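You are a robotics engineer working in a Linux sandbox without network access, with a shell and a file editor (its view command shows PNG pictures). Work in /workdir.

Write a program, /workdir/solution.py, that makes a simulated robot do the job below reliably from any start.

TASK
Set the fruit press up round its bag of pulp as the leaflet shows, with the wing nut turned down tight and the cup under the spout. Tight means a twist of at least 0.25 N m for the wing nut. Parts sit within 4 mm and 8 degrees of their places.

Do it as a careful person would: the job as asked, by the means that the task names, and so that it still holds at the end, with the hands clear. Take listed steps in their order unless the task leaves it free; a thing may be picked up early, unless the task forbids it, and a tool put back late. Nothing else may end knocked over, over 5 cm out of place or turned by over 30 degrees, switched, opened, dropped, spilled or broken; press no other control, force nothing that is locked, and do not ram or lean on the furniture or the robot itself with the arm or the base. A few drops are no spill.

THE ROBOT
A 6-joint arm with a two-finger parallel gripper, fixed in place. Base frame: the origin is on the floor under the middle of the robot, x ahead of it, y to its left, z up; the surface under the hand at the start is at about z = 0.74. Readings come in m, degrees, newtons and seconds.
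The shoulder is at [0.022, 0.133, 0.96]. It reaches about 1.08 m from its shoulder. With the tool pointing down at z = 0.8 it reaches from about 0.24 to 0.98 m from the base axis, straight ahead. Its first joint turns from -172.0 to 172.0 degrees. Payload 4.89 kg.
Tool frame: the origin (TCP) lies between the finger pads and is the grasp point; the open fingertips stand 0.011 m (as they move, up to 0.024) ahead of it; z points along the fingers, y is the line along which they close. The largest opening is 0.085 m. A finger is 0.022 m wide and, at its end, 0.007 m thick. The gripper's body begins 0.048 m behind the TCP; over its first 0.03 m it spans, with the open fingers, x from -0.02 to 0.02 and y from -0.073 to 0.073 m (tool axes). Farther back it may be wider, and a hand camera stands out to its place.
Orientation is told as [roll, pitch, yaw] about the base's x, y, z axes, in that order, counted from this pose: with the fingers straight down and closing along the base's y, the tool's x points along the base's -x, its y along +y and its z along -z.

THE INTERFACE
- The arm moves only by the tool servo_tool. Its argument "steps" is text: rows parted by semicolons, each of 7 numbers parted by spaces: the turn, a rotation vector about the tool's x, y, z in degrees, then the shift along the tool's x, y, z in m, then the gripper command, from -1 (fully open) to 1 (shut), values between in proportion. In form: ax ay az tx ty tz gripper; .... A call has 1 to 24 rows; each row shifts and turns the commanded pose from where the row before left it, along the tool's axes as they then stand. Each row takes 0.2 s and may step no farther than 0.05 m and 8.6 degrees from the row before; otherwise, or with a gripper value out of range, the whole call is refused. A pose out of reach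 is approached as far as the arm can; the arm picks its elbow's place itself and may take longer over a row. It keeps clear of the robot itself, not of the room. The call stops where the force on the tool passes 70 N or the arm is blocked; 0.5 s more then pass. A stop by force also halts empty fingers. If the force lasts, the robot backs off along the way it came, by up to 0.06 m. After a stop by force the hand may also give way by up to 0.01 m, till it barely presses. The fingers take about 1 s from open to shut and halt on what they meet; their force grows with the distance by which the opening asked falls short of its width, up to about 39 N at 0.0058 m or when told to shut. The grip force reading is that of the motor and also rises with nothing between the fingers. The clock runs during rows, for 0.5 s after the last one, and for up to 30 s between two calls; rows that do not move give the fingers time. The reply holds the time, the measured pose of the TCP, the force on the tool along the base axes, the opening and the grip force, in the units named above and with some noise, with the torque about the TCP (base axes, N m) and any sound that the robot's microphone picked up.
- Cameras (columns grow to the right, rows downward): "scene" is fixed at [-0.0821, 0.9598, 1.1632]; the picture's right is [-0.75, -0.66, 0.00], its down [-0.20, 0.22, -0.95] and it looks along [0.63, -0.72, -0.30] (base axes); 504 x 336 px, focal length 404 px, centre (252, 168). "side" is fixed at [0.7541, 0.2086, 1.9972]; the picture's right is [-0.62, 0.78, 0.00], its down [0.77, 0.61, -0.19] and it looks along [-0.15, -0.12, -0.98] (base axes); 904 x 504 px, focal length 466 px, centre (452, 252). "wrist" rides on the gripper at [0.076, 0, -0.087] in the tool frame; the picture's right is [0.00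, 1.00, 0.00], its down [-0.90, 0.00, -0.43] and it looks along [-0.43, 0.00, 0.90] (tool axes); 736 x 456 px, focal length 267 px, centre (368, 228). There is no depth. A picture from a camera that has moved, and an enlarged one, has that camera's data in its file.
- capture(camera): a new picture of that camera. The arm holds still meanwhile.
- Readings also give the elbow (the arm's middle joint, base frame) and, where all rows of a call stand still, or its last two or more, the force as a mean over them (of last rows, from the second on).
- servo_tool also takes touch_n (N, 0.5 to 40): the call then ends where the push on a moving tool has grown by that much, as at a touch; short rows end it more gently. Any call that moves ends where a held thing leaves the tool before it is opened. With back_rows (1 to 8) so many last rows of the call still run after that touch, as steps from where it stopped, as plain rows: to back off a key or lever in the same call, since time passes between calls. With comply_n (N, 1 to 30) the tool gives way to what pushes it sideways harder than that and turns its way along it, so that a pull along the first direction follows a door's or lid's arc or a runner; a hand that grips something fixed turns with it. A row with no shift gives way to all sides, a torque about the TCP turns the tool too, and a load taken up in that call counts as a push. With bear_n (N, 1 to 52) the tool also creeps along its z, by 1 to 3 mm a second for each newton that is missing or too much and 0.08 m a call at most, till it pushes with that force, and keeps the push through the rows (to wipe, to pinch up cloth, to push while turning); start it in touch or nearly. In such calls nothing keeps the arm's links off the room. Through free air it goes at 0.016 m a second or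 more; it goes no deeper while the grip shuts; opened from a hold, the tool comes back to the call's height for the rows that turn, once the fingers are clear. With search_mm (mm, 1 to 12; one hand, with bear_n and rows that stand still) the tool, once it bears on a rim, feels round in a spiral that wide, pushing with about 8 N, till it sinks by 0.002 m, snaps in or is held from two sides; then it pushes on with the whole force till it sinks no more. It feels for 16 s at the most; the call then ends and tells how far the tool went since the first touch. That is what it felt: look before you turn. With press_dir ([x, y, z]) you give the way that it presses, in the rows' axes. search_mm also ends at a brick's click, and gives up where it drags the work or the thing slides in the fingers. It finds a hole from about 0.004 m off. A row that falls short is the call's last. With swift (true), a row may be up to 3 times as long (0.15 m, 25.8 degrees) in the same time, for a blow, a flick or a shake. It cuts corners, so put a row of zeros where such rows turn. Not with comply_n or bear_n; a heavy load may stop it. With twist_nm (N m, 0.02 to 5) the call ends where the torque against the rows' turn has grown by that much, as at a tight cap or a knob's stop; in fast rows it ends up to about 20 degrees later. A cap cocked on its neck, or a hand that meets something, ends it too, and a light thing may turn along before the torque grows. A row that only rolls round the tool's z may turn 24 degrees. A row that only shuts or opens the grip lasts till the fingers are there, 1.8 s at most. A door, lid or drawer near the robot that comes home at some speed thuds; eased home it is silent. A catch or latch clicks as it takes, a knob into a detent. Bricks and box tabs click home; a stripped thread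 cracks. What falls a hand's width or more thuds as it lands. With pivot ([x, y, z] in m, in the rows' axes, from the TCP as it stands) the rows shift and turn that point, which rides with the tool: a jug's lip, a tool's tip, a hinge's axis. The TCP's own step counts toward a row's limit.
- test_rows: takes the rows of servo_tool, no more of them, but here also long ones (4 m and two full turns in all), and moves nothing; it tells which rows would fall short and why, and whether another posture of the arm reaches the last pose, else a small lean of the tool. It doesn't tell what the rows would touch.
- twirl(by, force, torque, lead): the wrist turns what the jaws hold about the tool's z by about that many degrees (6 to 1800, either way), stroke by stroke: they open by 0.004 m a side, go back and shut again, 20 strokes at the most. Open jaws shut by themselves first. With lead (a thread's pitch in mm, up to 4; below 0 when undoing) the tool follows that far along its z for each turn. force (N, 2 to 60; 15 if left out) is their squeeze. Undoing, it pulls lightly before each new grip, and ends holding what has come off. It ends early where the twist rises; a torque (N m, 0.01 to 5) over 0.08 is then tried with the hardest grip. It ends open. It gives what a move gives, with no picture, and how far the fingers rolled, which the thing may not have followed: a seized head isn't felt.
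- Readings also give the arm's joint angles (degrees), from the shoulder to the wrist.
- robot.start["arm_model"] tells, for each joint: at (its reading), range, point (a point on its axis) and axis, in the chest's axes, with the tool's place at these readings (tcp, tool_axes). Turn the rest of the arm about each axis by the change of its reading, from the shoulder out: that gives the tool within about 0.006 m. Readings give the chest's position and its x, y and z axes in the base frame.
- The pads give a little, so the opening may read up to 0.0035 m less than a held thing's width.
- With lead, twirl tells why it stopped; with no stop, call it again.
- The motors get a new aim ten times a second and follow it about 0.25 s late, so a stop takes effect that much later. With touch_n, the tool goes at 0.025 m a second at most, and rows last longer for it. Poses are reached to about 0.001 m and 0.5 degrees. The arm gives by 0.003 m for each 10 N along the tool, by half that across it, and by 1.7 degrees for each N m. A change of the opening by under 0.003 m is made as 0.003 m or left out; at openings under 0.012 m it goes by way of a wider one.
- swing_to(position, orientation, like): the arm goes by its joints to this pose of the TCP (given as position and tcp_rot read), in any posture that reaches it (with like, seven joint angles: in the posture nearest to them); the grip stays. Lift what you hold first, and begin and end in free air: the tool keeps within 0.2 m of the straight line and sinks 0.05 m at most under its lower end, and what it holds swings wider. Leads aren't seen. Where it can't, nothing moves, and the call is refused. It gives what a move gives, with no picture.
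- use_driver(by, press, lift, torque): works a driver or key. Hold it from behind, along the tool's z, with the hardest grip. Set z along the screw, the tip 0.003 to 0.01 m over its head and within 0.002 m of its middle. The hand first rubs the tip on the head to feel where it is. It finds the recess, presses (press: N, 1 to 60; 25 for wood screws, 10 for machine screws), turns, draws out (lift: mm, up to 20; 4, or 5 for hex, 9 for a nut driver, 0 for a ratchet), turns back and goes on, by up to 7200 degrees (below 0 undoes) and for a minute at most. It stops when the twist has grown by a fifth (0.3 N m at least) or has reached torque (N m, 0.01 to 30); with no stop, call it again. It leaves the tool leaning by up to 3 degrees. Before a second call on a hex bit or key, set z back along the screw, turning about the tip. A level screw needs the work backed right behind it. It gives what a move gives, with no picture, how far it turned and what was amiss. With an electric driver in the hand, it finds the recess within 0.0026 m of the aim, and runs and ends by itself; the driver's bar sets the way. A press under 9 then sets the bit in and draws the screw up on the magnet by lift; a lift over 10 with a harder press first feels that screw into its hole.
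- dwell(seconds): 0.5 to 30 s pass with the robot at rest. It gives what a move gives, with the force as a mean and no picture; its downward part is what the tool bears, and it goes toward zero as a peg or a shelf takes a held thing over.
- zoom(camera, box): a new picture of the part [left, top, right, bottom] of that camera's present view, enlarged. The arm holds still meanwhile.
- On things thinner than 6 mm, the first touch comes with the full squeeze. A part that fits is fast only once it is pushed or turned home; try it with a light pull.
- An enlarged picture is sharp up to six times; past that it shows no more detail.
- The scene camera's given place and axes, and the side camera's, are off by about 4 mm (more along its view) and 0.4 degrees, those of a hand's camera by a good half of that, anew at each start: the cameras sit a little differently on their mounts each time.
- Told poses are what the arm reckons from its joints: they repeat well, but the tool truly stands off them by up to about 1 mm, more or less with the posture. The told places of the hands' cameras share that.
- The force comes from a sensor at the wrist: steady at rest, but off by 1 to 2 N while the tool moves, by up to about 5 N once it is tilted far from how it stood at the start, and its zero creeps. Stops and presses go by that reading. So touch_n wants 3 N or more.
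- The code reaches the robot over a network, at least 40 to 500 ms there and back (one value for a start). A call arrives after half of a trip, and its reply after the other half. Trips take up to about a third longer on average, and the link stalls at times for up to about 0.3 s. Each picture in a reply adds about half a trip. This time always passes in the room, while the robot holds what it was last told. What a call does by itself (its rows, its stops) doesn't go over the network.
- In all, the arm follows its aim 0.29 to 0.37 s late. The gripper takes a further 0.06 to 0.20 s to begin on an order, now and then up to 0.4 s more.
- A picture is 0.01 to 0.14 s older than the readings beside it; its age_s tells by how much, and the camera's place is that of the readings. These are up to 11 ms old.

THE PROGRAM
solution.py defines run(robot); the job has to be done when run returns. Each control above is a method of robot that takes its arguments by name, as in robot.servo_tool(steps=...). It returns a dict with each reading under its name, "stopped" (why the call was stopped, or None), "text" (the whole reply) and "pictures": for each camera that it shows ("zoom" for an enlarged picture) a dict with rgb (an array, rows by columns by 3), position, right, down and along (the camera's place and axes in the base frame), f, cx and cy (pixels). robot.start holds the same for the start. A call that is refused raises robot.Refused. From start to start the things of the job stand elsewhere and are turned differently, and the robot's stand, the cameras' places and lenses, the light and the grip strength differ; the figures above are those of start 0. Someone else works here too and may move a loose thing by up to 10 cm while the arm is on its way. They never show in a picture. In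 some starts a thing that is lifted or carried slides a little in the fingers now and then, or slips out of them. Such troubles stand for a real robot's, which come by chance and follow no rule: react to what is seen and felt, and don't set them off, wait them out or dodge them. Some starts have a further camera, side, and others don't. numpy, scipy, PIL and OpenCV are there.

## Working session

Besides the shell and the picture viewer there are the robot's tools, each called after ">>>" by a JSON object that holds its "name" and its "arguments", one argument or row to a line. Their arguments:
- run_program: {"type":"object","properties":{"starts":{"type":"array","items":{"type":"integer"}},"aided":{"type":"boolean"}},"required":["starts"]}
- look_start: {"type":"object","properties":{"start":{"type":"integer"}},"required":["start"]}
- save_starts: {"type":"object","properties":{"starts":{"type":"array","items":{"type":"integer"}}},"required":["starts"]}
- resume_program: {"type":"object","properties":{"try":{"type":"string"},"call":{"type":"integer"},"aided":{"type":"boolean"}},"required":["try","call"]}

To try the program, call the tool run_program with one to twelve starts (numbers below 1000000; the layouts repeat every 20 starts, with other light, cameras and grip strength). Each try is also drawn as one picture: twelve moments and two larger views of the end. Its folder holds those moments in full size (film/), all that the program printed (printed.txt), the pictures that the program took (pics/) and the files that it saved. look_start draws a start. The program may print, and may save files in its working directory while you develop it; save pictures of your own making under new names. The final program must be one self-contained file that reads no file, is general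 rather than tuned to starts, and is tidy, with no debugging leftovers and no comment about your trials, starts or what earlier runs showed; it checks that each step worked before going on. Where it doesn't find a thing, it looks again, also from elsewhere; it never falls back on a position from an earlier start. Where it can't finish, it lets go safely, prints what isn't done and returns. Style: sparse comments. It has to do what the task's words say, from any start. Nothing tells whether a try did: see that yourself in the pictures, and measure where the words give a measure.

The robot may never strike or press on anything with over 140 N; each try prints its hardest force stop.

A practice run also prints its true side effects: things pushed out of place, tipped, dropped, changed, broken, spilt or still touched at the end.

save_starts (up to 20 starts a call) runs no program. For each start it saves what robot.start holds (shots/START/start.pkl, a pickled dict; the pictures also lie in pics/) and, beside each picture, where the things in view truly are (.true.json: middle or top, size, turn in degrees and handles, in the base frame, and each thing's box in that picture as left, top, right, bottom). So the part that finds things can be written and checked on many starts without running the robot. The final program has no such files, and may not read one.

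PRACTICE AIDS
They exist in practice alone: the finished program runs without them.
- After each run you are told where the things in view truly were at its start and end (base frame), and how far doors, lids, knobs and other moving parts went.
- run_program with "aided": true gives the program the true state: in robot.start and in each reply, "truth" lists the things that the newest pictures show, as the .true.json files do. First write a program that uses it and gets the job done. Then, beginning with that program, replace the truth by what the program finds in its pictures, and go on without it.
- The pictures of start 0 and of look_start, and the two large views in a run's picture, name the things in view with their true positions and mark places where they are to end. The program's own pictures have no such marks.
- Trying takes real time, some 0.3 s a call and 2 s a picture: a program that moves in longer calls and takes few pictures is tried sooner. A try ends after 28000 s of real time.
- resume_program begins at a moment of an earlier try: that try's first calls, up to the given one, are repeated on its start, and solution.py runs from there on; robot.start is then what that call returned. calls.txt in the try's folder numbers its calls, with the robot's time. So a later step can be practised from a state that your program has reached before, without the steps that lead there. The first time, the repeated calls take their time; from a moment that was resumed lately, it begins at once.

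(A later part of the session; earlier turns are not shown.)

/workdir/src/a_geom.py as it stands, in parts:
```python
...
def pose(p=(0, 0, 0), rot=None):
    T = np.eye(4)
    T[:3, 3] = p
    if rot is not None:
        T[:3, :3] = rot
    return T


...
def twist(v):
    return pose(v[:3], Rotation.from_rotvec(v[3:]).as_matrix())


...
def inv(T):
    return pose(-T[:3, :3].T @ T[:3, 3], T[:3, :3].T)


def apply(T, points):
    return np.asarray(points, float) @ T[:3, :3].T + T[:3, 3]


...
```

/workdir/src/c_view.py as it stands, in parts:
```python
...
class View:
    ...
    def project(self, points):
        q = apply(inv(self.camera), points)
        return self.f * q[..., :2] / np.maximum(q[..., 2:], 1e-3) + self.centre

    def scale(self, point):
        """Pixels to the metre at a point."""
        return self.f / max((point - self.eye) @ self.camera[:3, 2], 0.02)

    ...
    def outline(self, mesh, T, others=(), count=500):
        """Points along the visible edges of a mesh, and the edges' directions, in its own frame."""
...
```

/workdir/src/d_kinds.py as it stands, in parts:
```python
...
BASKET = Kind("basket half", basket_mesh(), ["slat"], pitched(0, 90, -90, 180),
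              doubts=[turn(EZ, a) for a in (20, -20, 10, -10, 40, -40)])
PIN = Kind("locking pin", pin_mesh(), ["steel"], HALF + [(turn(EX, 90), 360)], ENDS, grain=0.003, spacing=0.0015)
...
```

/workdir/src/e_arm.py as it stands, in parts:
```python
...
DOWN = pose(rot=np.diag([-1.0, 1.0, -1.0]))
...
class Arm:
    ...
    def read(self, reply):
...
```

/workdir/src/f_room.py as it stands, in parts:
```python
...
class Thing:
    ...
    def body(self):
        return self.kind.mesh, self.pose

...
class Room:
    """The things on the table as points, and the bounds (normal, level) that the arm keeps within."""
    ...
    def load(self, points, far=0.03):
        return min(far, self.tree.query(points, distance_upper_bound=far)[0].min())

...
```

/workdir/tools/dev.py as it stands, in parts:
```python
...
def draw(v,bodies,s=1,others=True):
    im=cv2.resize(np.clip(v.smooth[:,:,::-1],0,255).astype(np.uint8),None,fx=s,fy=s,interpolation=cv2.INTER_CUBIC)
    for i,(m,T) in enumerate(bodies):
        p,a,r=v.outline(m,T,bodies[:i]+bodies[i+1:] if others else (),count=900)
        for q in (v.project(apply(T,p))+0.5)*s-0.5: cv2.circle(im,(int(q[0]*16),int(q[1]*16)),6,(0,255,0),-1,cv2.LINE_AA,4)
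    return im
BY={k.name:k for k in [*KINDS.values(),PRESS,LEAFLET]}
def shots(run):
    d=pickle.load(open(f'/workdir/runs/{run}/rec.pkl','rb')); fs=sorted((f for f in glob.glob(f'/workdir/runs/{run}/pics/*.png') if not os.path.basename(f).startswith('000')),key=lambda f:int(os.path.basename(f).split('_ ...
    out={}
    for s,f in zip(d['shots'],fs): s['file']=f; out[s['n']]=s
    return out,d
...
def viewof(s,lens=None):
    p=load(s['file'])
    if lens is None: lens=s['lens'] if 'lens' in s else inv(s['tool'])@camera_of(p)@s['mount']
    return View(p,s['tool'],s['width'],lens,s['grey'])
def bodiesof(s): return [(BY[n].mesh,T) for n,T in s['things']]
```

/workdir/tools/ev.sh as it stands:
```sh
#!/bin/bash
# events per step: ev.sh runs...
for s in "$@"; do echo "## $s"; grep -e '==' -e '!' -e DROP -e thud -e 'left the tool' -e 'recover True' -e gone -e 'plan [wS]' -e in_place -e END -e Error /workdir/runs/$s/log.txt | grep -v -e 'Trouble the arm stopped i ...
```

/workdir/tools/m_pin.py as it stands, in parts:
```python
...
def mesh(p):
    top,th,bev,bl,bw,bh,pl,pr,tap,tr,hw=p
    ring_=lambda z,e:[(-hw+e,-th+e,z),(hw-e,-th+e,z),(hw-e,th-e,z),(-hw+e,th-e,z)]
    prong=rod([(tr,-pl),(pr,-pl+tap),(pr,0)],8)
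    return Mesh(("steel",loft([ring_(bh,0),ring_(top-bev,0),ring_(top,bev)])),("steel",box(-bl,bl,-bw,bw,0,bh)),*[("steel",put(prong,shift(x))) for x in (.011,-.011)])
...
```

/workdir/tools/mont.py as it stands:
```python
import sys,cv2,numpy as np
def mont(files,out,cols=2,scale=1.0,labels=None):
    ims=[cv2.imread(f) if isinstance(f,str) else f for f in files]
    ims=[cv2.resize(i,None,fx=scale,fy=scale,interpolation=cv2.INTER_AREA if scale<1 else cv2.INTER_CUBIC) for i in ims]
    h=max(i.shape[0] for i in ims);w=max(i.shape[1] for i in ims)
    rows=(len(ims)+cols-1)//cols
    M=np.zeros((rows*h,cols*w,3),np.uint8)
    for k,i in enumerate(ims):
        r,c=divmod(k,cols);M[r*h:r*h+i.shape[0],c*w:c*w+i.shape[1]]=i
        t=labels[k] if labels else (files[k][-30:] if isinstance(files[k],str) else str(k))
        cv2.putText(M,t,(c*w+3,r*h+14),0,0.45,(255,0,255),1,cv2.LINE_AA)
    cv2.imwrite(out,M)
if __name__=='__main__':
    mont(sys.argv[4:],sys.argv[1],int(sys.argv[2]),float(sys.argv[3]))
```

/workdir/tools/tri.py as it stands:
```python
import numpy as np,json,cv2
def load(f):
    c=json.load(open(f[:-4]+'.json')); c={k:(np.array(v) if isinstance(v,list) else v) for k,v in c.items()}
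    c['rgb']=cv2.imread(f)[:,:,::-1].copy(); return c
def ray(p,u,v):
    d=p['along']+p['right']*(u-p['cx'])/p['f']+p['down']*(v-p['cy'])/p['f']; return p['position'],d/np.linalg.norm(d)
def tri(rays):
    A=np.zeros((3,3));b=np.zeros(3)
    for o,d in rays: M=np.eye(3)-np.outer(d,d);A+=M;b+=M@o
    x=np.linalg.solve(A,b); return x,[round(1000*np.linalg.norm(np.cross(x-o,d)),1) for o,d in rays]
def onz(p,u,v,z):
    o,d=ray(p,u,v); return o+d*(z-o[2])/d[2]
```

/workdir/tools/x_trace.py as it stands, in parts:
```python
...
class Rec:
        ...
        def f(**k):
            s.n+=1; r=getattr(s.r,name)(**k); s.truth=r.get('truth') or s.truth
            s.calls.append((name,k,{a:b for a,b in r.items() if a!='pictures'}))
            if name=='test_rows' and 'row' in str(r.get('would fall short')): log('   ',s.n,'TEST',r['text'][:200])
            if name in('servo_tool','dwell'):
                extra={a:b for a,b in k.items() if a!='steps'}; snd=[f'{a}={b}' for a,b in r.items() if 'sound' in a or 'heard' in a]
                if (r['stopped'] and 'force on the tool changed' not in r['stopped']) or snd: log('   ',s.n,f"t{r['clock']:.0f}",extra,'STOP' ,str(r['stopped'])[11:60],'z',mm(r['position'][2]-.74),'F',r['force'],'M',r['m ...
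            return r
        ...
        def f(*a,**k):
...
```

>>> {"name": "run_program", "arguments": {
  "starts": [1,2,3,4,5,7,9,11],
  "aided": true
}}

```text
start 1: the program ran to its end; ended at 379 s after 148 calls; force stops 0; side effects: none; picture: runs/019_start1/film.png
truly, at the start (base frame, m): basket half middle [0.711, 0.294, 0.784], turned 66.0 degrees; locking pin middle [0.457, -0.206, 0.769], turned -95.0 degrees; half moon plate middle [0.639, -0.204, 0.753], turned -101.0 degrees; basket half middle [0.561, 0.269, 0.784], turned -92.0 degrees; locking pin middle [0.461, -0.163, 0.769], turned -95.0 degrees; half moon plate middle [0.545, -0.18, 0.753], turned -86.0 degrees; press block middle [0.413, -0.395, 0.75], turned -76.0 degrees; press block middle [0.557, -0.335, 0.75], turned -176.0 degrees; press block middle [0.504, -0.409, 0.75], turned 117.0 degrees; press block middle [0.702, -0.341, 0.75], turned 70.0 degrees; pressure disc middle [0.6, 0.463, 0.749], turned 94.0 degrees; thrust washer middle [0.687, -0.451, 0.744], turned 173.0 degrees; enamel cup middle [0.622, 0.577, 0.761], turned 98.0 degrees; wing nut middle [0.41, 0.316, 0.753], turned 66.0 degrees
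truly, at the end (base frame, m): basket half middle [0.592, 0.051, 0.85], turned 90.0 degrees; locking pin middle [0.63, 0.135, 0.886], turned 89.0 degrees; half moon plate middle [0.639, -0.204, 0.753], turned -101.0 degrees; basket half middle [0.668, 0.05, 0.85], turned -90.0 degrees; locking pin middle [0.778, -0.122, 0.743], turned -163.0 degrees; half moon plate middle [0.545, -0.18, 0.753], turned -86.0 degrees; press block middle [0.413, -0.395, 0.75], turned -76.0 degrees; press block middle [0.557, -0.335, 0.75], turned -176.0 degrees; press block middle [0.504, -0.409, 0.75], turned 117.0 degrees; press block middle [0.702, -0.341, 0.75], turned 70.0 degrees; pressure disc middle [0.6, 0.463, 0.749], turned 94.0 degrees; thrust washer middle [0.687, -0.451, 0.744], turned 173.0 degrees; enamel cup middle [0.481, 0.05, 0.771], turned 52.0 degrees; wing nut middle [0.41, 0.316, 0.753], turned 66.0 degrees; pin holder middle [0.459, -0.184, 0.752], turned -95.0 degrees
EXC ame} is found that can be gripped")
<run_path>.Trouble: no locking pin is found that can be gripped

troubles: 2

start 2: the program ran to its end; ended at 450 s after 198 calls; force stops 0; side effects: none; picture: runs/019_start2/film.png
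truly, at the start (base frame, m): basket half middle [0.914, 0.241, 0.784], turned 90.0 degrees; locking pin middle [0.541, -0.182, 0.769], turned -89.0 degrees; half moon plate middle [0.767, -0.121, 0.753], turned -12.0 degrees; basket half middle [0.697, 0.298, 0.784], turned -61.0 degrees; locking pin middle [0.54, -0.138, 0.769], turned -89.0 degrees; half moon plate middle [0.64, -0.142, 0.753], turned -94.0 degrees; press block middle [0.555, -0.269, 0.75], turned -96.0 degrees; press block middle [0.629, -0.336, 0.75], turned -64.0 degrees; press block middle [0.722, -0.361, 0.75], turned -86.0 degrees; press block middle [0.766, -0.217, 0.75], turned 148.0 degrees; pressure disc middle [0.749, 0.513, 0.749], turned 162.0 degrees; thrust washer middle [0.799, -0.434, 0.744], turned 21.0 degrees; enamel cup middle [0.585, 0.511, 0.761], turned -57.0 degrees; wing nut middle [0.555, 0.281, 0.753], turned -111.0 degrees
truly, at the end (base frame, m): basket half middle [0.69, 0.049, 0.85], turned 91.0 degrees; locking pin middle [0.541, -0.182, 0.769], turned -89.0 degrees; half moon plate middle [0.767, -0.121, 0.753], turned -12.0 degrees; basket half middle [0.77, 0.05, 0.85], turned -90.0 degrees; locking pin middle [0.755, 0.082, 0.863], turned -74.0 degrees; half moon plate middle [0.64, -0.142, 0.753], turned -94.0 degrees; press block middle [0.555, -0.269, 0.75], turned -96.0 degrees; press block middle [0.629, -0.336, 0.75], turned -64.0 degrees; press block middle [0.722, -0.361, 0.75], turned -86.0 degrees; press block middle [0.766, -0.217, 0.75], turned 148.0 degrees; pressure disc middle [0.749, 0.513, 0.749], turned 162.0 degrees; thrust washer middle [0.799, -0.434, 0.744], turned 21.0 degrees; enamel cup middle [0.581, 0.05, 0.771], turned -98.0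 degrees; wing nut middle [0.555, 0.281, 0.753], turned -111.0 degrees; pin holder middle [0.541, -0.16, 0.752], turned -89.0 degrees
EXC ame} is found that can be gripped")
<run_path>.Trouble: no locking pin is found that can be gripped

troubles: 3

start 3: the program ran to its end; ended at 604 s after 251 calls; force stops 0; side effects: none; picture: runs/019_start3/film.png
truly, at the start (base frame, m): basket half middle [0.85, 0.228, 0.784], turned -52.0 degrees; locking pin middle [0.609, -0.214, 0.769], turned -93.0 degrees; half moon plate middle [0.856, -0.154, 0.753], turned -55.0 degrees; basket half middle [0.7, 0.22, 0.784], turned -91.0 degrees; locking pin middle [0.611, -0.17, 0.769], turned -93.0 degrees; half moon plate middle [0.72, -0.214, 0.753], turned -103.0 degrees; press block middle [0.882, -0.33, 0.75], turned -32.0 degrees; press block middle [0.666, -0.345, 0.75], turned -79.0 degrees; press block middle [0.725, -0.491, 0.75], turned -50.0 degrees; press block middle [0.796, -0.38, 0.75], turned -77.0 degrees; pressure disc middle [0.752, 0.396, 0.749], turned 103.0 degrees; thrust washer middle [0.583, -0.282, 0.744], turned 145.0 degrees; enamel cup middle [0.745, 0.486, 0.761], turned -164.0 degrees; wing nut middle [0.602, 0.364, 0.753], turned 70.0 degrees; pin holder middle [0.61, -0.192, 0.752], turned -93.0 degrees
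truly, at the end (base frame, m): basket half middle [0.742, 0.001, 0.85], turned 90.0 degrees; locking pin middle [0.609, -0.214, 0.769], turned -93.0 degrees; half moon plate middle [0.856, -0.154, 0.753], turned -55.0 degrees; basket half middle [0.82, 0.001, 0.85], turned -90.0 degrees; locking pin middle [0.16, 0.108, 0.061], turned 105.0 degrees; half moon plate middle [0.72, -0.214, 0.753], turned -103.0 degrees; press block middle [0.882, -0.33, 0.75], turned -32.0 degrees; press block middle [0.666, -0.345, 0.75], turned -79.0 degrees; press block middle [0.725, -0.491, 0.75], turned -50.0 degrees; press block middle [0.796, -0.38, 0.75], turned -77.0 degrees; pressure disc middle [0.752, 0.396, 0.749], turned 103.0 degrees; thrust washer middle [0.583, -0.282, 0.744], turned 145.0 degrees; enamel cup middle [0.631, 0.0, 0.771], turned 164.0 degrees; wing nut middle [0.602, 0.364, 0.753], turned 70.0 degrees; pin holder middle [0.61, -0.192, 0.752], turned -93.0 degrees
EXC ame} is found that can be gripped")
<run_path>.Trouble: no locking pin is found that can be gripped

troubles: 4

start 4: the program ran to its end; ended at 498 s after 196 calls; force stops 0; side effects: none; picture: runs/019_start4/film.png
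truly, at the start (base frame, m): basket half middle [0.832, 0.42, 0.784], turned 158.0 degrees; locking pin middle [0.567, -0.047, 0.769], turned -60.0 degrees; half moon plate middle [0.769, -0.045, 0.753], turned -15.0 degrees; basket half middle [0.664, 0.385, 0.784], turned -102.0 degrees; locking pin middle [0.545, -0.009, 0.769], turned -60.0 degrees; half moon plate middle [0.651, -0.065, 0.753], turned -90.0 degrees; press block middle [0.802, -0.212, 0.75], turned -84.0 degrees; press block middle [0.681, -0.197, 0.75], turned 23.0 degrees; press block middle [0.555, -0.226, 0.75], turned -84.0 degrees; press block middle [0.682, -0.282, 0.75], turned -141.0 degrees; pressure disc middle [0.646, 0.572, 0.749], turned -174.0 degrees; thrust washer middle [0.511, 0.064, 0.744], turned -69.0 degrees; enamel cup middle [0.546, 0.562, 0.761], turned -87.0 degrees; wing nut middle [0.536, 0.353, 0.753], turned -108.0 degrees; pin holder middle [0.556, -0.028, 0.752], turned -60.0 degrees
truly, at the end (base frame, m): basket half middle [0.692, 0.151, 0.85], turned 91.0 degrees; locking pin middle [0.622, -0.031, 0.753], turned -32.0 degrees; half moon plate middle [0.769, -0.045, 0.753], turned -15.0 degrees; basket half middle [0.768, 0.151, 0.85], turned -90.0 degrees; locking pin middle [0.73, 0.236, 0.886], turned -91.0 degrees; half moon plate middle [0.653, -0.066, 0.753], turned -92.0 degrees; press block middle [0.802, -0.212, 0.75], turned -84.0 degrees; press block middle [0.681, -0.197, 0.75], turned 23.0 degrees; press block middle [0.555, -0.226, 0.75], turned -84.0 degrees; press block middle [0.682, -0.282, 0.75], turned -141.0 degrees; pressure disc middle [0.646, 0.572, 0.749], turned -174.0 degrees; thrust washer middle [0.511, 0.064, 0.744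], turned -69.0 degrees; enamel cup middle [0.58, 0.15, 0.771], turned -114.0 degrees; wing nut middle [0.536, 0.353, 0.753], turned -108.0 degrees; pin holder middle [0.556, -0.028, 0.752], turned -60.0 degrees
EXC ame} is found that can be gripped")
<run_path>.Trouble: no locking pin is found that can be gripped

troubles: 3

start 5: the program ran to its end; ended at 1398 s after 517 calls; force stops 0; side effects: none; picture: runs/019_start5/film.png
truly, at the start (base frame, m): basket half middle [0.687, -0.532, 0.784], turned -30.0 degrees; locking pin middle [0.098, -0.528, 0.769], turned -134.0 degrees; half moon plate middle [0.255, -0.691, 0.753], turned 138.0 degrees; basket half middle [0.637, -0.221, 0.784], turned -125.0 degrees; locking pin middle [0.129, -0.496, 0.769], turned -134.0 degrees; half moon plate middle [0.166, -0.593, 0.753], turned -134.0 degrees; press block middle [0.046, -0.603, 0.75], turned 133.0 degrees; press block middle [-0.022, -0.701, 0.75], turned -29.0 degrees; press block middle [0.11, -0.726, 0.75], turned -152.0 degrees; press block middle [0.055, -0.836, 0.75], turned -150.0 degrees; pressure disc middle [0.606, -0.086, 0.749], turned -36.0 degrees; thrust washer middle [-0.066, -0.761, 0.744], turned -15.0 degrees; enamel cup middle [0.443, -0.187, 0.761], turned 110.0 degrees; wing nut middle [0.338, -0.27, 0.753], turned -147.0 degrees
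truly, at the end (base frame, m): basket half middle [0.348, -0.487, 0.85], turned 45.0 degrees; locking pin middle [0.434, -0.456, 0.886], turned -136.0 degrees; half moon plate middle [0.255, -0.691, 0.753], turned 138.0 degrees; basket half middle [0.403, -0.542, 0.85], turned -135.0 degrees; locking pin middle [0.316, -0.574, 0.886], turned -135.0 degrees; half moon plate middle [0.166, -0.593, 0.753], turned -134.0 degrees; press block middle [0.046, -0.603, 0.75], turned 133.0 degrees; press block middle [-0.022, -0.701, 0.75], turned -29.0 degrees; press block middle [0.11, -0.726, 0.75], turned -152.0 degrees; press block middle [0.055, -0.836, 0.75], turned -150.0 degrees; pressure disc middle [0.606, -0.086, 0.749], turned -36.0 degrees; thrust washer middle [-0.066, -0.761, 0.744], turned -15.0 degrees; enamel cup middle [0.269, -0.41, 0.771], turned 80.0 degrees; wing nut middle [0.338, -0.27, 0.753], turned -147.0 degrees; pin holder middle [0.113, -0.512, 0.752], turned -134.0 degrees; leaflet middle [0.346, -0.965, 0.873], turned -119.0 degrees
troubles: 7

start 7: the program ran to its end; ended at 368 s after 155 calls; force stops 0; side effects: none; picture: runs/019_start7/film.png
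truly, at the start (base frame, m): basket half middle [0.733, 0.543, 0.784], turned 89.0 degrees; locking pin middle [0.504, -0.064, 0.769], turned -97.0 degrees; half moon plate middle [0.693, -0.081, 0.753], turned -87.0 degrees; basket half middle [0.606, 0.396, 0.784], turned -87.0 degrees; locking pin middle [0.509, -0.02, 0.769], turned -97.0 degrees; half moon plate middle [0.608, -0.075, 0.753], turned -93.0 degrees; press block middle [0.491, -0.367, 0.75], turned 16.0 degrees; press block middle [0.588, -0.205, 0.75], turned 175.0 degrees; press block middle [0.733, -0.221, 0.75], turned -77.0 degrees; press block middle [0.791, -0.041, 0.75], turned 99.0 degrees; pressure disc middle [0.731, 0.332, 0.749], turned 49.0 degrees; thrust washer middle [0.533, -0.15, 0.744], turned 88.0 degrees; enamel cup middle [0.572, 0.577, 0.761], turned -156.0 degrees; wing nut middle [0.488, 0.375, 0.753], turned -80.0 degrees
truly, at the end (base frame, m): basket half middle [0.641, 0.149, 0.85], turned 90.0 degrees; locking pin middle [0.679, 0.233, 0.886], turned -90.0 degrees; half moon plate middle [0.693, -0.081, 0.753], turned -87.0 degrees; basket half middle [0.719, 0.15, 0.85], turned -90.0 degrees; locking pin middle [0.729, 0.017, 0.743], turned 17.0 degrees; half moon plate middle [0.608, -0.075, 0.753], turned -93.0 degrees; press block middle [0.491, -0.367, 0.75], turned 16.0 degrees; press block middle [0.588, -0.205, 0.75], turned 175.0 degrees; press block middle [0.733, -0.221, 0.75], turned -77.0 degrees; press block middle [0.791, -0.041, 0.75], turned 99.0 degrees; pressure disc middle [0.731, 0.332, 0.749], turned 49.0 degrees; thrust washer middle [0.533, -0.15, 0.744], turned 88.0 degrees; enamel cup middle [0.53, 0.151, 0.771], turned 171.0 degrees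; wing nut middle [0.488, 0.375, 0.753], turned -80.0 degrees; pin holder middle [0.507, -0.042, 0.752], turned -97.0 degrees
EXC ame} is found that can be gripped")
<run_path>.Trouble: no locking pin is found that can be gripped

troubles: 2

start 9: the program ran to its end; ended at 445 s after 185 calls; force stops 0; side effects: none; picture: runs/019_start9/film.png
truly, at the start (base frame, m): basket half middle [0.728, 0.338, 0.784], turned 12.0 degrees; locking pin middle [0.296, -0.081, 0.769], turned -79.0 degrees; half moon plate middle [0.558, -0.02, 0.753], turned -6.0 degrees; basket half middle [0.45, 0.41, 0.784], turned 84.0 degrees; locking pin middle [0.287, -0.037, 0.769], turned -79.0 degrees; half moon plate middle [0.393, -0.052, 0.753], turned -76.0 degrees; press block middle [0.492, -0.194, 0.75], turned 74.0 degrees; press block middle [0.597, -0.16, 0.75], turned 94.0 degrees; press block middle [0.381, -0.312, 0.75], turned -16.0 degrees; press block middle [0.602, -0.335, 0.75], turned -115.0 degrees; pressure disc middle [0.406, 0.619, 0.749], turned -146.0 degrees; thrust washer middle [0.382, -0.181, 0.744], turned -166.0 degrees; enamel cup middle [0.295, 0.614, 0.761], turned 67.0 degrees; wing nut middle [0.294, 0.478, 0.753], turned -57.0 degrees
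truly, at the end (base frame, m): basket half middle [0.441, 0.15, 0.85], turned 90.0 degrees; locking pin middle [0.296, -0.08, 0.769], turned -82.0 degrees; half moon plate middle [0.558, -0.02, 0.753], turned -6.0 degrees; basket half middle [0.519, 0.15, 0.85], turned -90.0 degrees; locking pin middle [0.609, -0.167, 0.754], turned 3.0 degrees; half moon plate middle [0.393, -0.052, 0.753], turned -76.0 degrees; press block middle [0.492, -0.194, 0.75], turned 74.0 degrees; press block middle [0.591, -0.163, 0.75], turned 97.0 degrees; press block middle [0.381, -0.312, 0.75], turned -16.0 degrees; press block middle [0.602, -0.335, 0.75], turned -115.0 degrees; pressure disc middle [0.406, 0.619, 0.749], turned -146.0 degrees; thrust washer middle [0.382, -0.181, 0.744], turned -166.0 degrees; enamel cup middle [0.33, 0.15, 0.771], turned 18.0 degrees; wing nut middle [0.294, 0.478, 0.753], turned -57.0 degrees; pin holder middle [0.291, -0.059, 0.752], turned -79.0 degrees; leaflet middle [0.767, -0.121, 0.873], turned -86.0 degrees
EXC ame} is found that can be gripped")
<run_path>.Trouble: no locking pin is found that can be gripped

troubles: 3

start 11: the program ran to its end; ended at 436 s after 167 calls; force stops 0; side effects: none; picture: runs/019_start11/film.png
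truly, at the start (base frame, m): basket half middle [0.874, 0.198, 0.784], turned -78.0 degrees; locking pin middle [0.562, -0.155, 0.769], turned -99.0 degrees; half moon plate middle [0.797, -0.178, 0.753], turned 50.0 degrees; basket half middle [0.743, 0.324, 0.784], turned -98.0 degrees; locking pin middle [0.569, -0.111, 0.769], turned -99.0 degrees; half moon plate middle [0.649, -0.184, 0.753], turned -87.0 degrees; press block middle [0.785, -0.458, 0.75], turned 147.0 degrees; press block middle [0.549, -0.231, 0.75], turned -180.0 degrees; press block middle [0.651, -0.337, 0.75], turned 97.0 degrees; press block middle [0.816, -0.314, 0.75], turned -85.0 degrees; pressure disc middle [0.601, 0.576, 0.749], turned 172.0 degrees; thrust washer middle [0.513, -0.037, 0.744], turned 17.0 degrees; enamel cup middle [0.633, 0.377, 0.761], turned 11.0 degrees; wing nut middle [0.543, 0.258, 0.753], turned -97.0 degrees
truly, at the end (base frame, m): basket half middle [0.769, 0.049, 0.85], turned -90.0 degrees; locking pin middle [0.731, 0.133, 0.886], turned 90.0 degrees; half moon plate middle [0.797, -0.178, 0.753], turned 50.0 degrees; basket half middle [0.693, 0.049, 0.85], turned 90.0 degrees; locking pin middle [0.68, -0.015, 0.829], turned 66.0 degrees; half moon plate middle [0.649, -0.184, 0.753], turned -87.0 degrees; press block middle [0.785, -0.458, 0.75], turned 147.0 degrees; press block middle [0.549, -0.231, 0.75], turned -180.0 degrees; press block middle [0.651, -0.337, 0.75], turned 97.0 degrees; press block middle [0.816, -0.314, 0.75], turned -85.0 degrees; pressure disc middle [0.601, 0.576, 0.749], turned 172.0 degrees; thrust washer middle [0.513, -0.037, 0.744], turned 17.0 degrees; enamel cup middle [0.58, 0.05, 0.771], turned -21.0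 degrees; wing nut middle [0.543, 0.258, 0.753], turned -97.0 degrees; pin holder middle [0.565, -0.133, 0.752], turned -99.0 degrees
EXC ame} is found that can be gripped")
<run_path>.Trouble: no locking pin is found that can be gripped

troubles: 2
```

```bash
cd /workdir; tools/ev.sh 019_start{1,2,3,4,5,7,9,11} | cut -c1-420
```

```text
## 019_start1
== 87 left pin | w21.8 at[0,0,20] bite5 lean 0/0 | DROP 16/55 at [-145,135] low 20 | found [-149,172,4]r1+6T[0,2,-1]tilt90
== 126 left pin | w21.8 at[0,0,20] bite5 lean 0/0
== 148 right pin | ! 148 choose no locking pin is found that can be gripped
 def do(step,*a,**k): log('==',rec.n,step.name); return old(step,*a,**k)
## 019_start2
== 89 left pin | w21.8 at[0,0,20] bite5 lean 0/0 | DROP 38/45 at [44,-30] low 172 | found [34,-86,82]r0+4T[60,-55,41]tilt90
== 147 left pin | w21.8 at[0,5,15] bite0 lean 37/37 | ! 154 pick the locking pin isn't in the fingers | found [22,69,102]r0+14T[47,100,21]tilt90
== 198 left pin | ! 198 choose no locking pin is found that can be gripped
 def do(step,*a,**k): log('==',rec.n,step.name); return old(step,*a,**k)
## 019_start3
== 89 left pin | w21.8 at[0,0,20] bite5 lean 0/0 | DROP 42/46 at [-0,-84] low 172 | 100 thud | 101 thud | found [35,-81,80]r0+16T[-135,-296,-51]tilt0
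== 158 left pin | w21.8 at[0,-4,15] bite0 lean 30/25 | ! 166 pick the locking pin isn't in the fingers | found [37,-81,81]r0+2T[-133,-295,-52]tilt0
== 210 left pin | w21.8 at[0,7,15] bite0 lean 39/37 | ! 218 pick the locking pin isn't in the fingers | found [8,59,127]r0+23T[-162,-155,-98]tilt0
== 251 left pin | ! 251 choose no locking pin is found that can be gripped
 def do(step,*a,**k): log('==',rec.n,step.name); return old(step,*a,**k)
## 019_start4
== 88 left pin | w21.8 at[0,0,20] bite5 lean 0/0 | DROP 5/41 at [162,150] low 44 | found [71,85,12]r1+4T[-0,-0,1]tilt90
== 131 left pin | w21.8 at[0,5,11] bite0 lean 28/65
== 152 right pin | w21.8 at[0,0,20] bite5 lean 0/0 | DROP 12/40 at [122,172] low 32 | found [108,181,13]r1+8T[-0,0,-0]tilt90
== 196 right pin | ! 196 choose no locking pin is found that can be gripped
 def do(step,*a,**k): log('==',rec.n,step.name); return old(step,*a,**k)
## 019_start5
== 51 back basket half | w10.1 at[70,0,78] bite11 lean 20/20 | ! 66 move the arm stopped in row 11: the force on the tool changed by as much as was aske | 70 LEFT z 227.3 | found [-286,16,36]r1+0T[1,-1,-1]tilt90
== 98 back basket half | w10.1 at[70,0,78] bite11 lean 20/20
== 117 front basket half | SPARE w10.1 at[13,69,10] bite11 lean 11/11 | 143 review gone ['pressure disc'] | found [-41,-319,36]r1+0T[0,-0,-1]tilt90 | found [139,-467,9]r0+0T[1,-0,-0]tilt0
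== 167 front basket half | SPARE w7.8 at[9,-68,38] bite7 lean 38/53 | 195 review gone ['pressure disc'] | found [-39,-321,44]r0+0T[0,-1,0]tilt0 | found [139,-467,9]r0+0T[1,-0,0]tilt0
== 219 front basket half | w10.1 at[70,0,78] bite11 lean 20/20 | ! 223 pick the basket half has moved | 235 review gone ['pressure disc'] | found [49,-343,44]r0+0T[0,-2,0]tilt0 | found [139,-467,9]r0+0T[1,-0,0]tilt0
== 259 front basket half | w10.1 at[70,0,78] bite11 lean 20/20
== 278 left pin | w21.8 at[0,0,20] bite5 lean 0/0 | DROP 16/41 at [-179,65] low 20 | found [-170,33,3]r1+0T[-0,0,-0]tilt90
== 317 left pin | w21.8 at[0,-6,15] bite0 lean 45/45 | 329 LEFT z 76.1 | 341 review gone ['pressure disc'] | found [-142,-134,3]r1+0T[1,-0,0]tilt90
== 365 left pin | w21.8 at[0,-3,15] bite0 lean 25/65 | 374 LEFT z 71.3 | found [-93,-168,3]r1+0T[-0,0,-0]tilt90
== 399 left pin | w21.8 at[0,0,20] bite5 lean 0/0
== 420 right pin | SPARE w21.8 at[0,3,15] bite0 lean 10/10 | DROP 20/33 at [-52,-206] low 20 | found [139,-467,9]r0+0T[1,-0,0]tilt0 | found [-68,-198,3]r1+0T[-1,-1,0]tilt90
== 482 right pin | w21.8 at[0,-4,15] bite0 lean 30/60 |END
## 019_start7
== 90 left pin | w21.8 at[0,0,20] bite5 lean 0/0 | DROP 11/37 at [-69,139] low 20 | found [-51,133,2]r1+4T[-2,0,1]tilt90
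== 134 left pin | w21.8 at[0,0,20] bite5 lean 0/0
== 155 right pin | ! 155 choose no locking pin is found that can be gripped
 def do(step,*a,**k): log('==',rec.n,step.name); return old(step,*a,**k)
## 019_start9
== 94 left pin | w21.8 at[0,0,20] bite5 lean 30/30 | DROP 17/51 at [-153,172] low 60 | 121 review gone ['press block'] | found [-111,313,10]r0+0T[0,-0,0]tilt0 | found [-130,317,15]r1+54T[-0,0,-1]tilt98
== 152 left pin | w21.8 at[0,0,20] bite5 lean 20/20 | 161 LEFT z 93.1 | found [30,61,88]r0+22T[-154,-169,-59]tilt0
== 185 left pin | ! 185 choose no locking pin is found that can be gripped
 def do(step,*a,**k): log('==',rec.n,step.name); return old(step,*a,**k)
## 019_start11
== 91 left pin | w21.8 at[0,0,20] bite5 lean 0/0 | DROP 34/47 at [50,67] low 172 | 102 thud | found [-204,295,23]r0+31T[-253,230,66]tilt9
== 147 left pin | w21.8 at[0,0,20] bite5 lean 0/0
== 167 right pin | ! 167 choose no locking pin is found that can be gripped
 def do(step,*a,**k): log('==',rec.n,step.name); return old(step,*a,**k)
```

```bash
cd /workdir; export OMP_NUM_THREADS=1; cat > tools/calls.py <<'E'
# calls.py run a b [name]
exec(open('/workdir/tools/dev.py').read())
run=sys.argv[1]; d=pickle.load(open(f'/workdir/runs/{run}/rec.pkl','rb')); P=d['things'][0][1]; f=lambda v:np.round(np.asarray(v)*1000).astype(int).tolist()
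for n in range(int(sys.argv[2]),int(sys.argv[3])+1):
    name,k,r=d['calls'][n-1]
    if name=='servo_tool': print(n,f"t{r['clock']:.0f} rows{k['steps'].count(';')+1}",f(apply(inv(P),r['position'])),'F',r['force'],'M',r['moment'],'w',round(r['width']*1000,1),str(r['stopped'] or '')[11:45])
    elif r.get('truth') and len(sys.argv)>4: print(n,[(f(apply(inv(P),x['centre'])),x['tilt']) for x in r['truth'] if sys.argv[4] in x['name']])
E
python3 tools/calls.py 019_start5 58 71 basket | tr -d ' '; sed -n '/== 51/,/== 98/p' runs/019_start5/log.txt | grep -e sight -e recheck| cut -c1-120; python3 tools/calls.py 019_start5 322 330 pin| tr -d ' '; python3 tools/calls.py 019_start5 369 375 pin| tr -d ' ';  python3 tools/calls.py 019_start9 156 162 pin| tr -d ' '
```

```text
58t120rows1[-219,-237,91]F[0.8,0.6,0.2]M[0.1,0.01,-0.02]w9.7
59t122rows4[-219,-238,120]F[0.5,0.3,-1.9]M[0.01,0.01,-0.05]w9.7
60[([-233,-208,75],3),([21,-394,44],0)]
61t128rows24[-186,-122,110]F[0.5,-0.2,-0.6]M[-0.02,0.11,0.0]w9.7
62t134rows24[-227,-58,110]F[-1.0,-1.3,-1.9]M[0.14,-0.13,-0.03]w9.7
63t137rows15[-85,-5,222]F[-1.1,-0.8,-2.2]M[0.07,-0.15,0.02]w8.5
64t138rows2[-84,-6,223]F[-1.3,-0.8,-2.2]M[0.08,-0.16,0.02]w8.5
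65[([-66,-1,149],14),([21,-394,44],0)]
66t143rows13[-74,-5,191]F[-1.0,-0.7,-2.0]M[0.05,-0.11,0.02]w8.0row11:theforceonthetoolchan
67t144rows3[-74,-5,192]F[-0.8,-0.8,-2.1]M[0.07,-0.09,0.0]w8.0
68t146rows7[-84,-5,223]F[-0.9,-0.8,-2.5]M[0.05,-0.1,0.01]w8.0
69[([-62,-1,151],10),([21,-394,44],0)]
70t151rows24[-142,-50,227]F[-1.3,-1.3,-0.3]M[0.15,-0.16,-0.06]w0.0row9:theheldthingleftthetoo
71t153rows3[-142,-50,227]F[-1.0,-1.2,-0.4]M[0.16,-0.11,-0.07]w0.0
  55 recheck True [-1.2,0.2,0.0][-0.0,0.0,-0.0]
  65 sight_load 0.40 [-0.7,-0.4,4.8][0.5,1.1,-0.1] T[10.0,-7.0,-22.0]tilt14
  65 sight_place [-0.5,-0.1,0.3][0.0,0.0,-0.0]
322[([188,204,29],0),([-169,33,3],90),([188,181,12],0)]
323t879rows14[-178,5,26]F[-2.7,-2.6,-2.0]M[0.15,-0.1,-0.06]w37.5
324t880rows2[-177,6,27]F[-2.8,-2.4,-1.9]M[0.13,-0.1,-0.02]w37.5
325t881rows1[-177,6,27]F[-2.6,-2.5,-1.9]M[0.14,-0.11,-0.04]w22.1
326t882rows4[-178,6,57]F[-2.6,-2.6,-2.1]M[0.15,-0.13,-0.06]w22.1
327[([188,204,29],0),([-171,33,33],90),([188,181,12],0)]
328t889rows24[-156,-172,77]F[-0.2,-0.7,-1.4]M[0.08,-0.07,0.01]w22.1
329t890rows23[-118,-205,76]F[-0.8,-1.1,-1.6]M[0.07,-0.12,0.07]w0.0row5:theheldthingleftthetoo
330t891rows3[-118,-204,76]F[-0.7,-1.1,-1.3]M[0.09,-0.11,0.08]w0.0
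369[([188,204,29],0),([-142,-135,3],90)]
370t1014rows14[-163,-135,29]F[-0.5,-1.4,0.0]M[0.17,-0.08,-0.09]w37.3
371t1015rows1[-163,-135,29]F[-0.8,-1.7,0.2]M[0.19,-0.11,-0.1]w22.1
372t1017rows4[-163,-135,59]F[-0.6,-1.3,-1.5]M[0.18,-0.05,-0.1]w22.1
373[([188,204,29],0),([-142,-135,33],90)]
374t1022rows24[-85,-212,71]F[-1.8,-1.5,-2.4]M[0.0,-0.16,0.14]w0.0row22:theheldthinglefttheto
375t1024rows3[-85,-211,71]F[-1.5,-1.9,-2.4]M[0.04,-0.12,0.1]w0.0
156t377rows3[183,237,108]F[1.3,0.0,0.1]M[0.0,0.17,0.08]w37.8
157[([184,232,29],0),([-130,317,14],98),([189,210,12],0)]
158t381rows14[182,238,63]F[1.5,-0.6,-0.2]M[0.07,0.19,0.11]w37.8
159t382rows2[183,237,64]F[1.9,-0.3,0.0]M[0.05,0.25,0.12]w37.8
160t384rows1[183,237,64]F[1.9,-0.4,-0.1]M[0.08,0.24,0.11]w21.8
161t385rows4[183,237,93]F[1.2,-0.3,-1.2]M[0.1,0.18,0.07]w0.0row4:theheldthingleftthetoo
162t387rows3[183,237,93]F[1.1,-0.4,-1.0]M[0.1,0.18,0.06]w0.0
```

```bash
cd /workdir; export OMP_NUM_THREADS=1; cat > /tmp/c.py <<'E'
exec(open('/workdir/tools/dev.py').read())
def tool(r): return pose(r['position'],Rotation.from_euler('xyz',r['tcp_rot'],degrees=True).as_matrix())@DOWN
S,d=shots('019_start5'); s=S[65]; B=bodiesof(s); h=s['held']; grip=inv(s['tool'])@B[h][1]
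room=Room([Thing(BY[n],T) for i,(n,T) in enumerate(s['things']) if i!=h],[])
T=tool(d['calls'][61][2]); path=[T]*4
for r in d['calls'][62][1]['steps'].split(';'):
    v=np.array(r.split(),float); path+=[path[-1]@twist(np.r_[v[3:6],np.radians(v[:3])]/4*k) for k in range(1,5)]
P=np.array([p[:3,3] for p in path]); Q=P.copy()
for i in range(1,len(Q)): Q[i]=Q[i-1]+(P[i]-Q[i-1])*(1-np.exp(-.05/.25))
print([round(1000*room.load(apply(p@grip,BASKET.cloud))) for p in path[::3]]); print([round(1000*room.load(apply(pose(q-p[:3,3])@p@grip,BASKET.cloud))) for p,q in zip(path[::3],Q[::3])])
cv2.imwrite('v/m.png',cv2.resize(draw(viewof(s),[B[h]]),(920,570)))
E
python3 /tmp/c.py
```

```text
[29, 29, 30, 30, 30, 30, 30, 30, 30, 30, 30, 30, 26, 19, 16, 15, 23, 16, 16, 16, 15, 15]
[29, 29, 30, 30, 30, 30, 30, 30, 30, 30, 30, 30, 30, 29, 22, 14, 11, 20, 22, 16, 15, 14]
```

View /workdir/v/m.png

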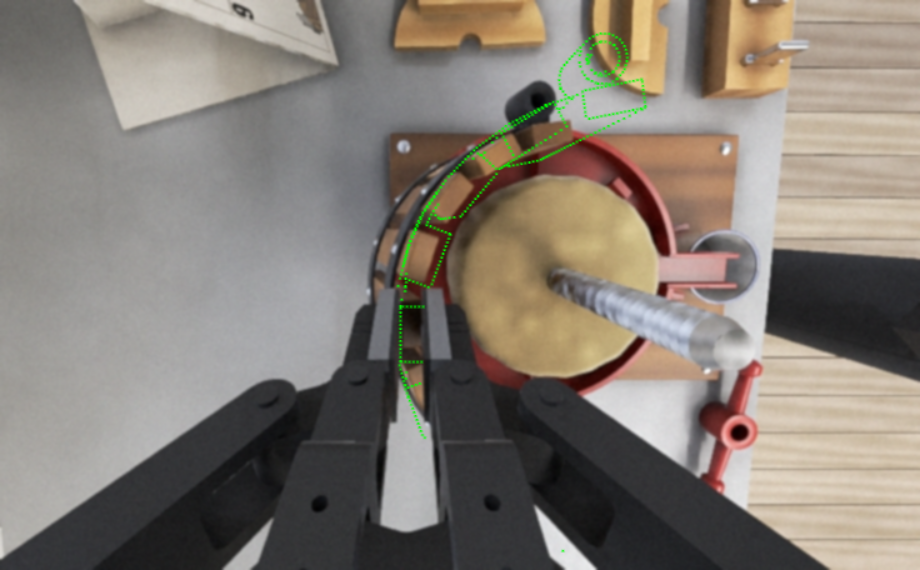

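```bash
cd /workdir; export OMP_NUM_THREADS=1; cat > tools/pins.py <<'E'
# pins.py run:n[:kind] ... : the three close views before call n, cropped on the found and on the true thing
exec(open('/workdir/tools/dev.py').read())
def crop(v,p,body=None,size=190,half=.035):
    k=size/(2*half*v.scale(p)); c=v.project(p); M=np.array([[k,0,size/2-k*c[0]],[0,k,size/2-k*c[1]]]); im=cv2.warpAffine(np.clip(v.smooth[...,::-1],0,255).astype(np.uint8),M,(size,size),flags=cv2.INTER_CUBIC)
    if body:
        for q in v.project(apply(body[1],v.outline(*body,count=60)[0]))@M[:,:2].T+M[:,2]: cv2.circle(im,(int(q[0]),int(q[1])),1,(0,255,0),-1)
    return im
if __name__=='__main__':
  rowsout=[]
  for a in sys.argv[1:]:
    run,n=a.split(':'); n=int(n); S,d=shots(run); vs=[viewof(S[m]) for m in sorted(S) if m<=n][-3:]; after=[m for m in S if m>n]
    th=S[min(after)]['things'] if after else d['things']; T=[T for nm,T in th if nm=='locking pin'][-1]
    tr=[x for c in d['calls'][:n][-30:] for x in c[2].get('truth') or [] if x['name']=='locking pin' and x['tilt']>20]
    p=np.array(tr[-1]['centre']) if tr else None
    rowsout.append(np.hstack([crop(v,apply(T,PIN.mesh.middle),(PIN.mesh,T)) for v in vs]+[crop(v,p) if p is not None else np.zeros((190,190,3),np.uint8) for v in vs]))
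  cv2.imwrite('/workdir/v/m.png',np.vstack(rowsout))
E
grep -h 'recover True' runs/019_start{2,11,1,7,4}/log.txt | awk '{print $1}' | paste -sd' '; grep -h 'locate lock' runs/019_start{2,11}/log.txt | cut -c1-120 | head -12
```

```text
140 191 140 126 127 125 190
  116 locate locking p 0.50[146,188,25]r0+8 0.49[-5,-83,143]r0+6 0.44[250,-71,5]r1+12 13s
  128 locate locking p 0.39[166,206,2]r0+14 0.32[167,191,2]r0+14 0.18[147,216,22]r0+3 13s
  140 locate locking p 0.67[34,-86,82]r0+4 0.62[-23,-49,121]r1+2 0.61[-23,-49,121]r1+3 22s
  167 locate locking p 0.64[261,70,22]r0+9 0.62[-1,77,146]r0+15 0.60[-27,-33,124]r1+12 24s
  179 locate locking p 0.16[239,88,24]r0+5 0.14[239,45,23]r0+4 0.14[239,45,23]r0+4 5s
  191 locate locking p 0.72[22,69,102]r0+14 0.55[8,60,137]r0+37 0.51[-1,75,146]r0+26 19s
  117 locate locking p 0.62[161,-197,24]r0+11 0.52[-202,275,20]r0+21 0.52[-4,84,142]r0+7 29s
  129 locate locking p 0.48[177,-233,26]r0+6 0.39[179,-217,26]r1+44 0.36[176,-220,26]r1+7 19s
  140 locate locking p 0.83[-204,295,23]r0+31 0.83[-209,281,22]r0+13 0.34[-197,305,14]r1+16 8s
```

```bash
cd /workdir; export OMP_NUM_THREADS=1; python3 tools/pins.py 019_start2:140 019_start11:140 019_start1:126 019_start7:127 019_start4:190 019_start9:146
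```

```text
(no output)
```

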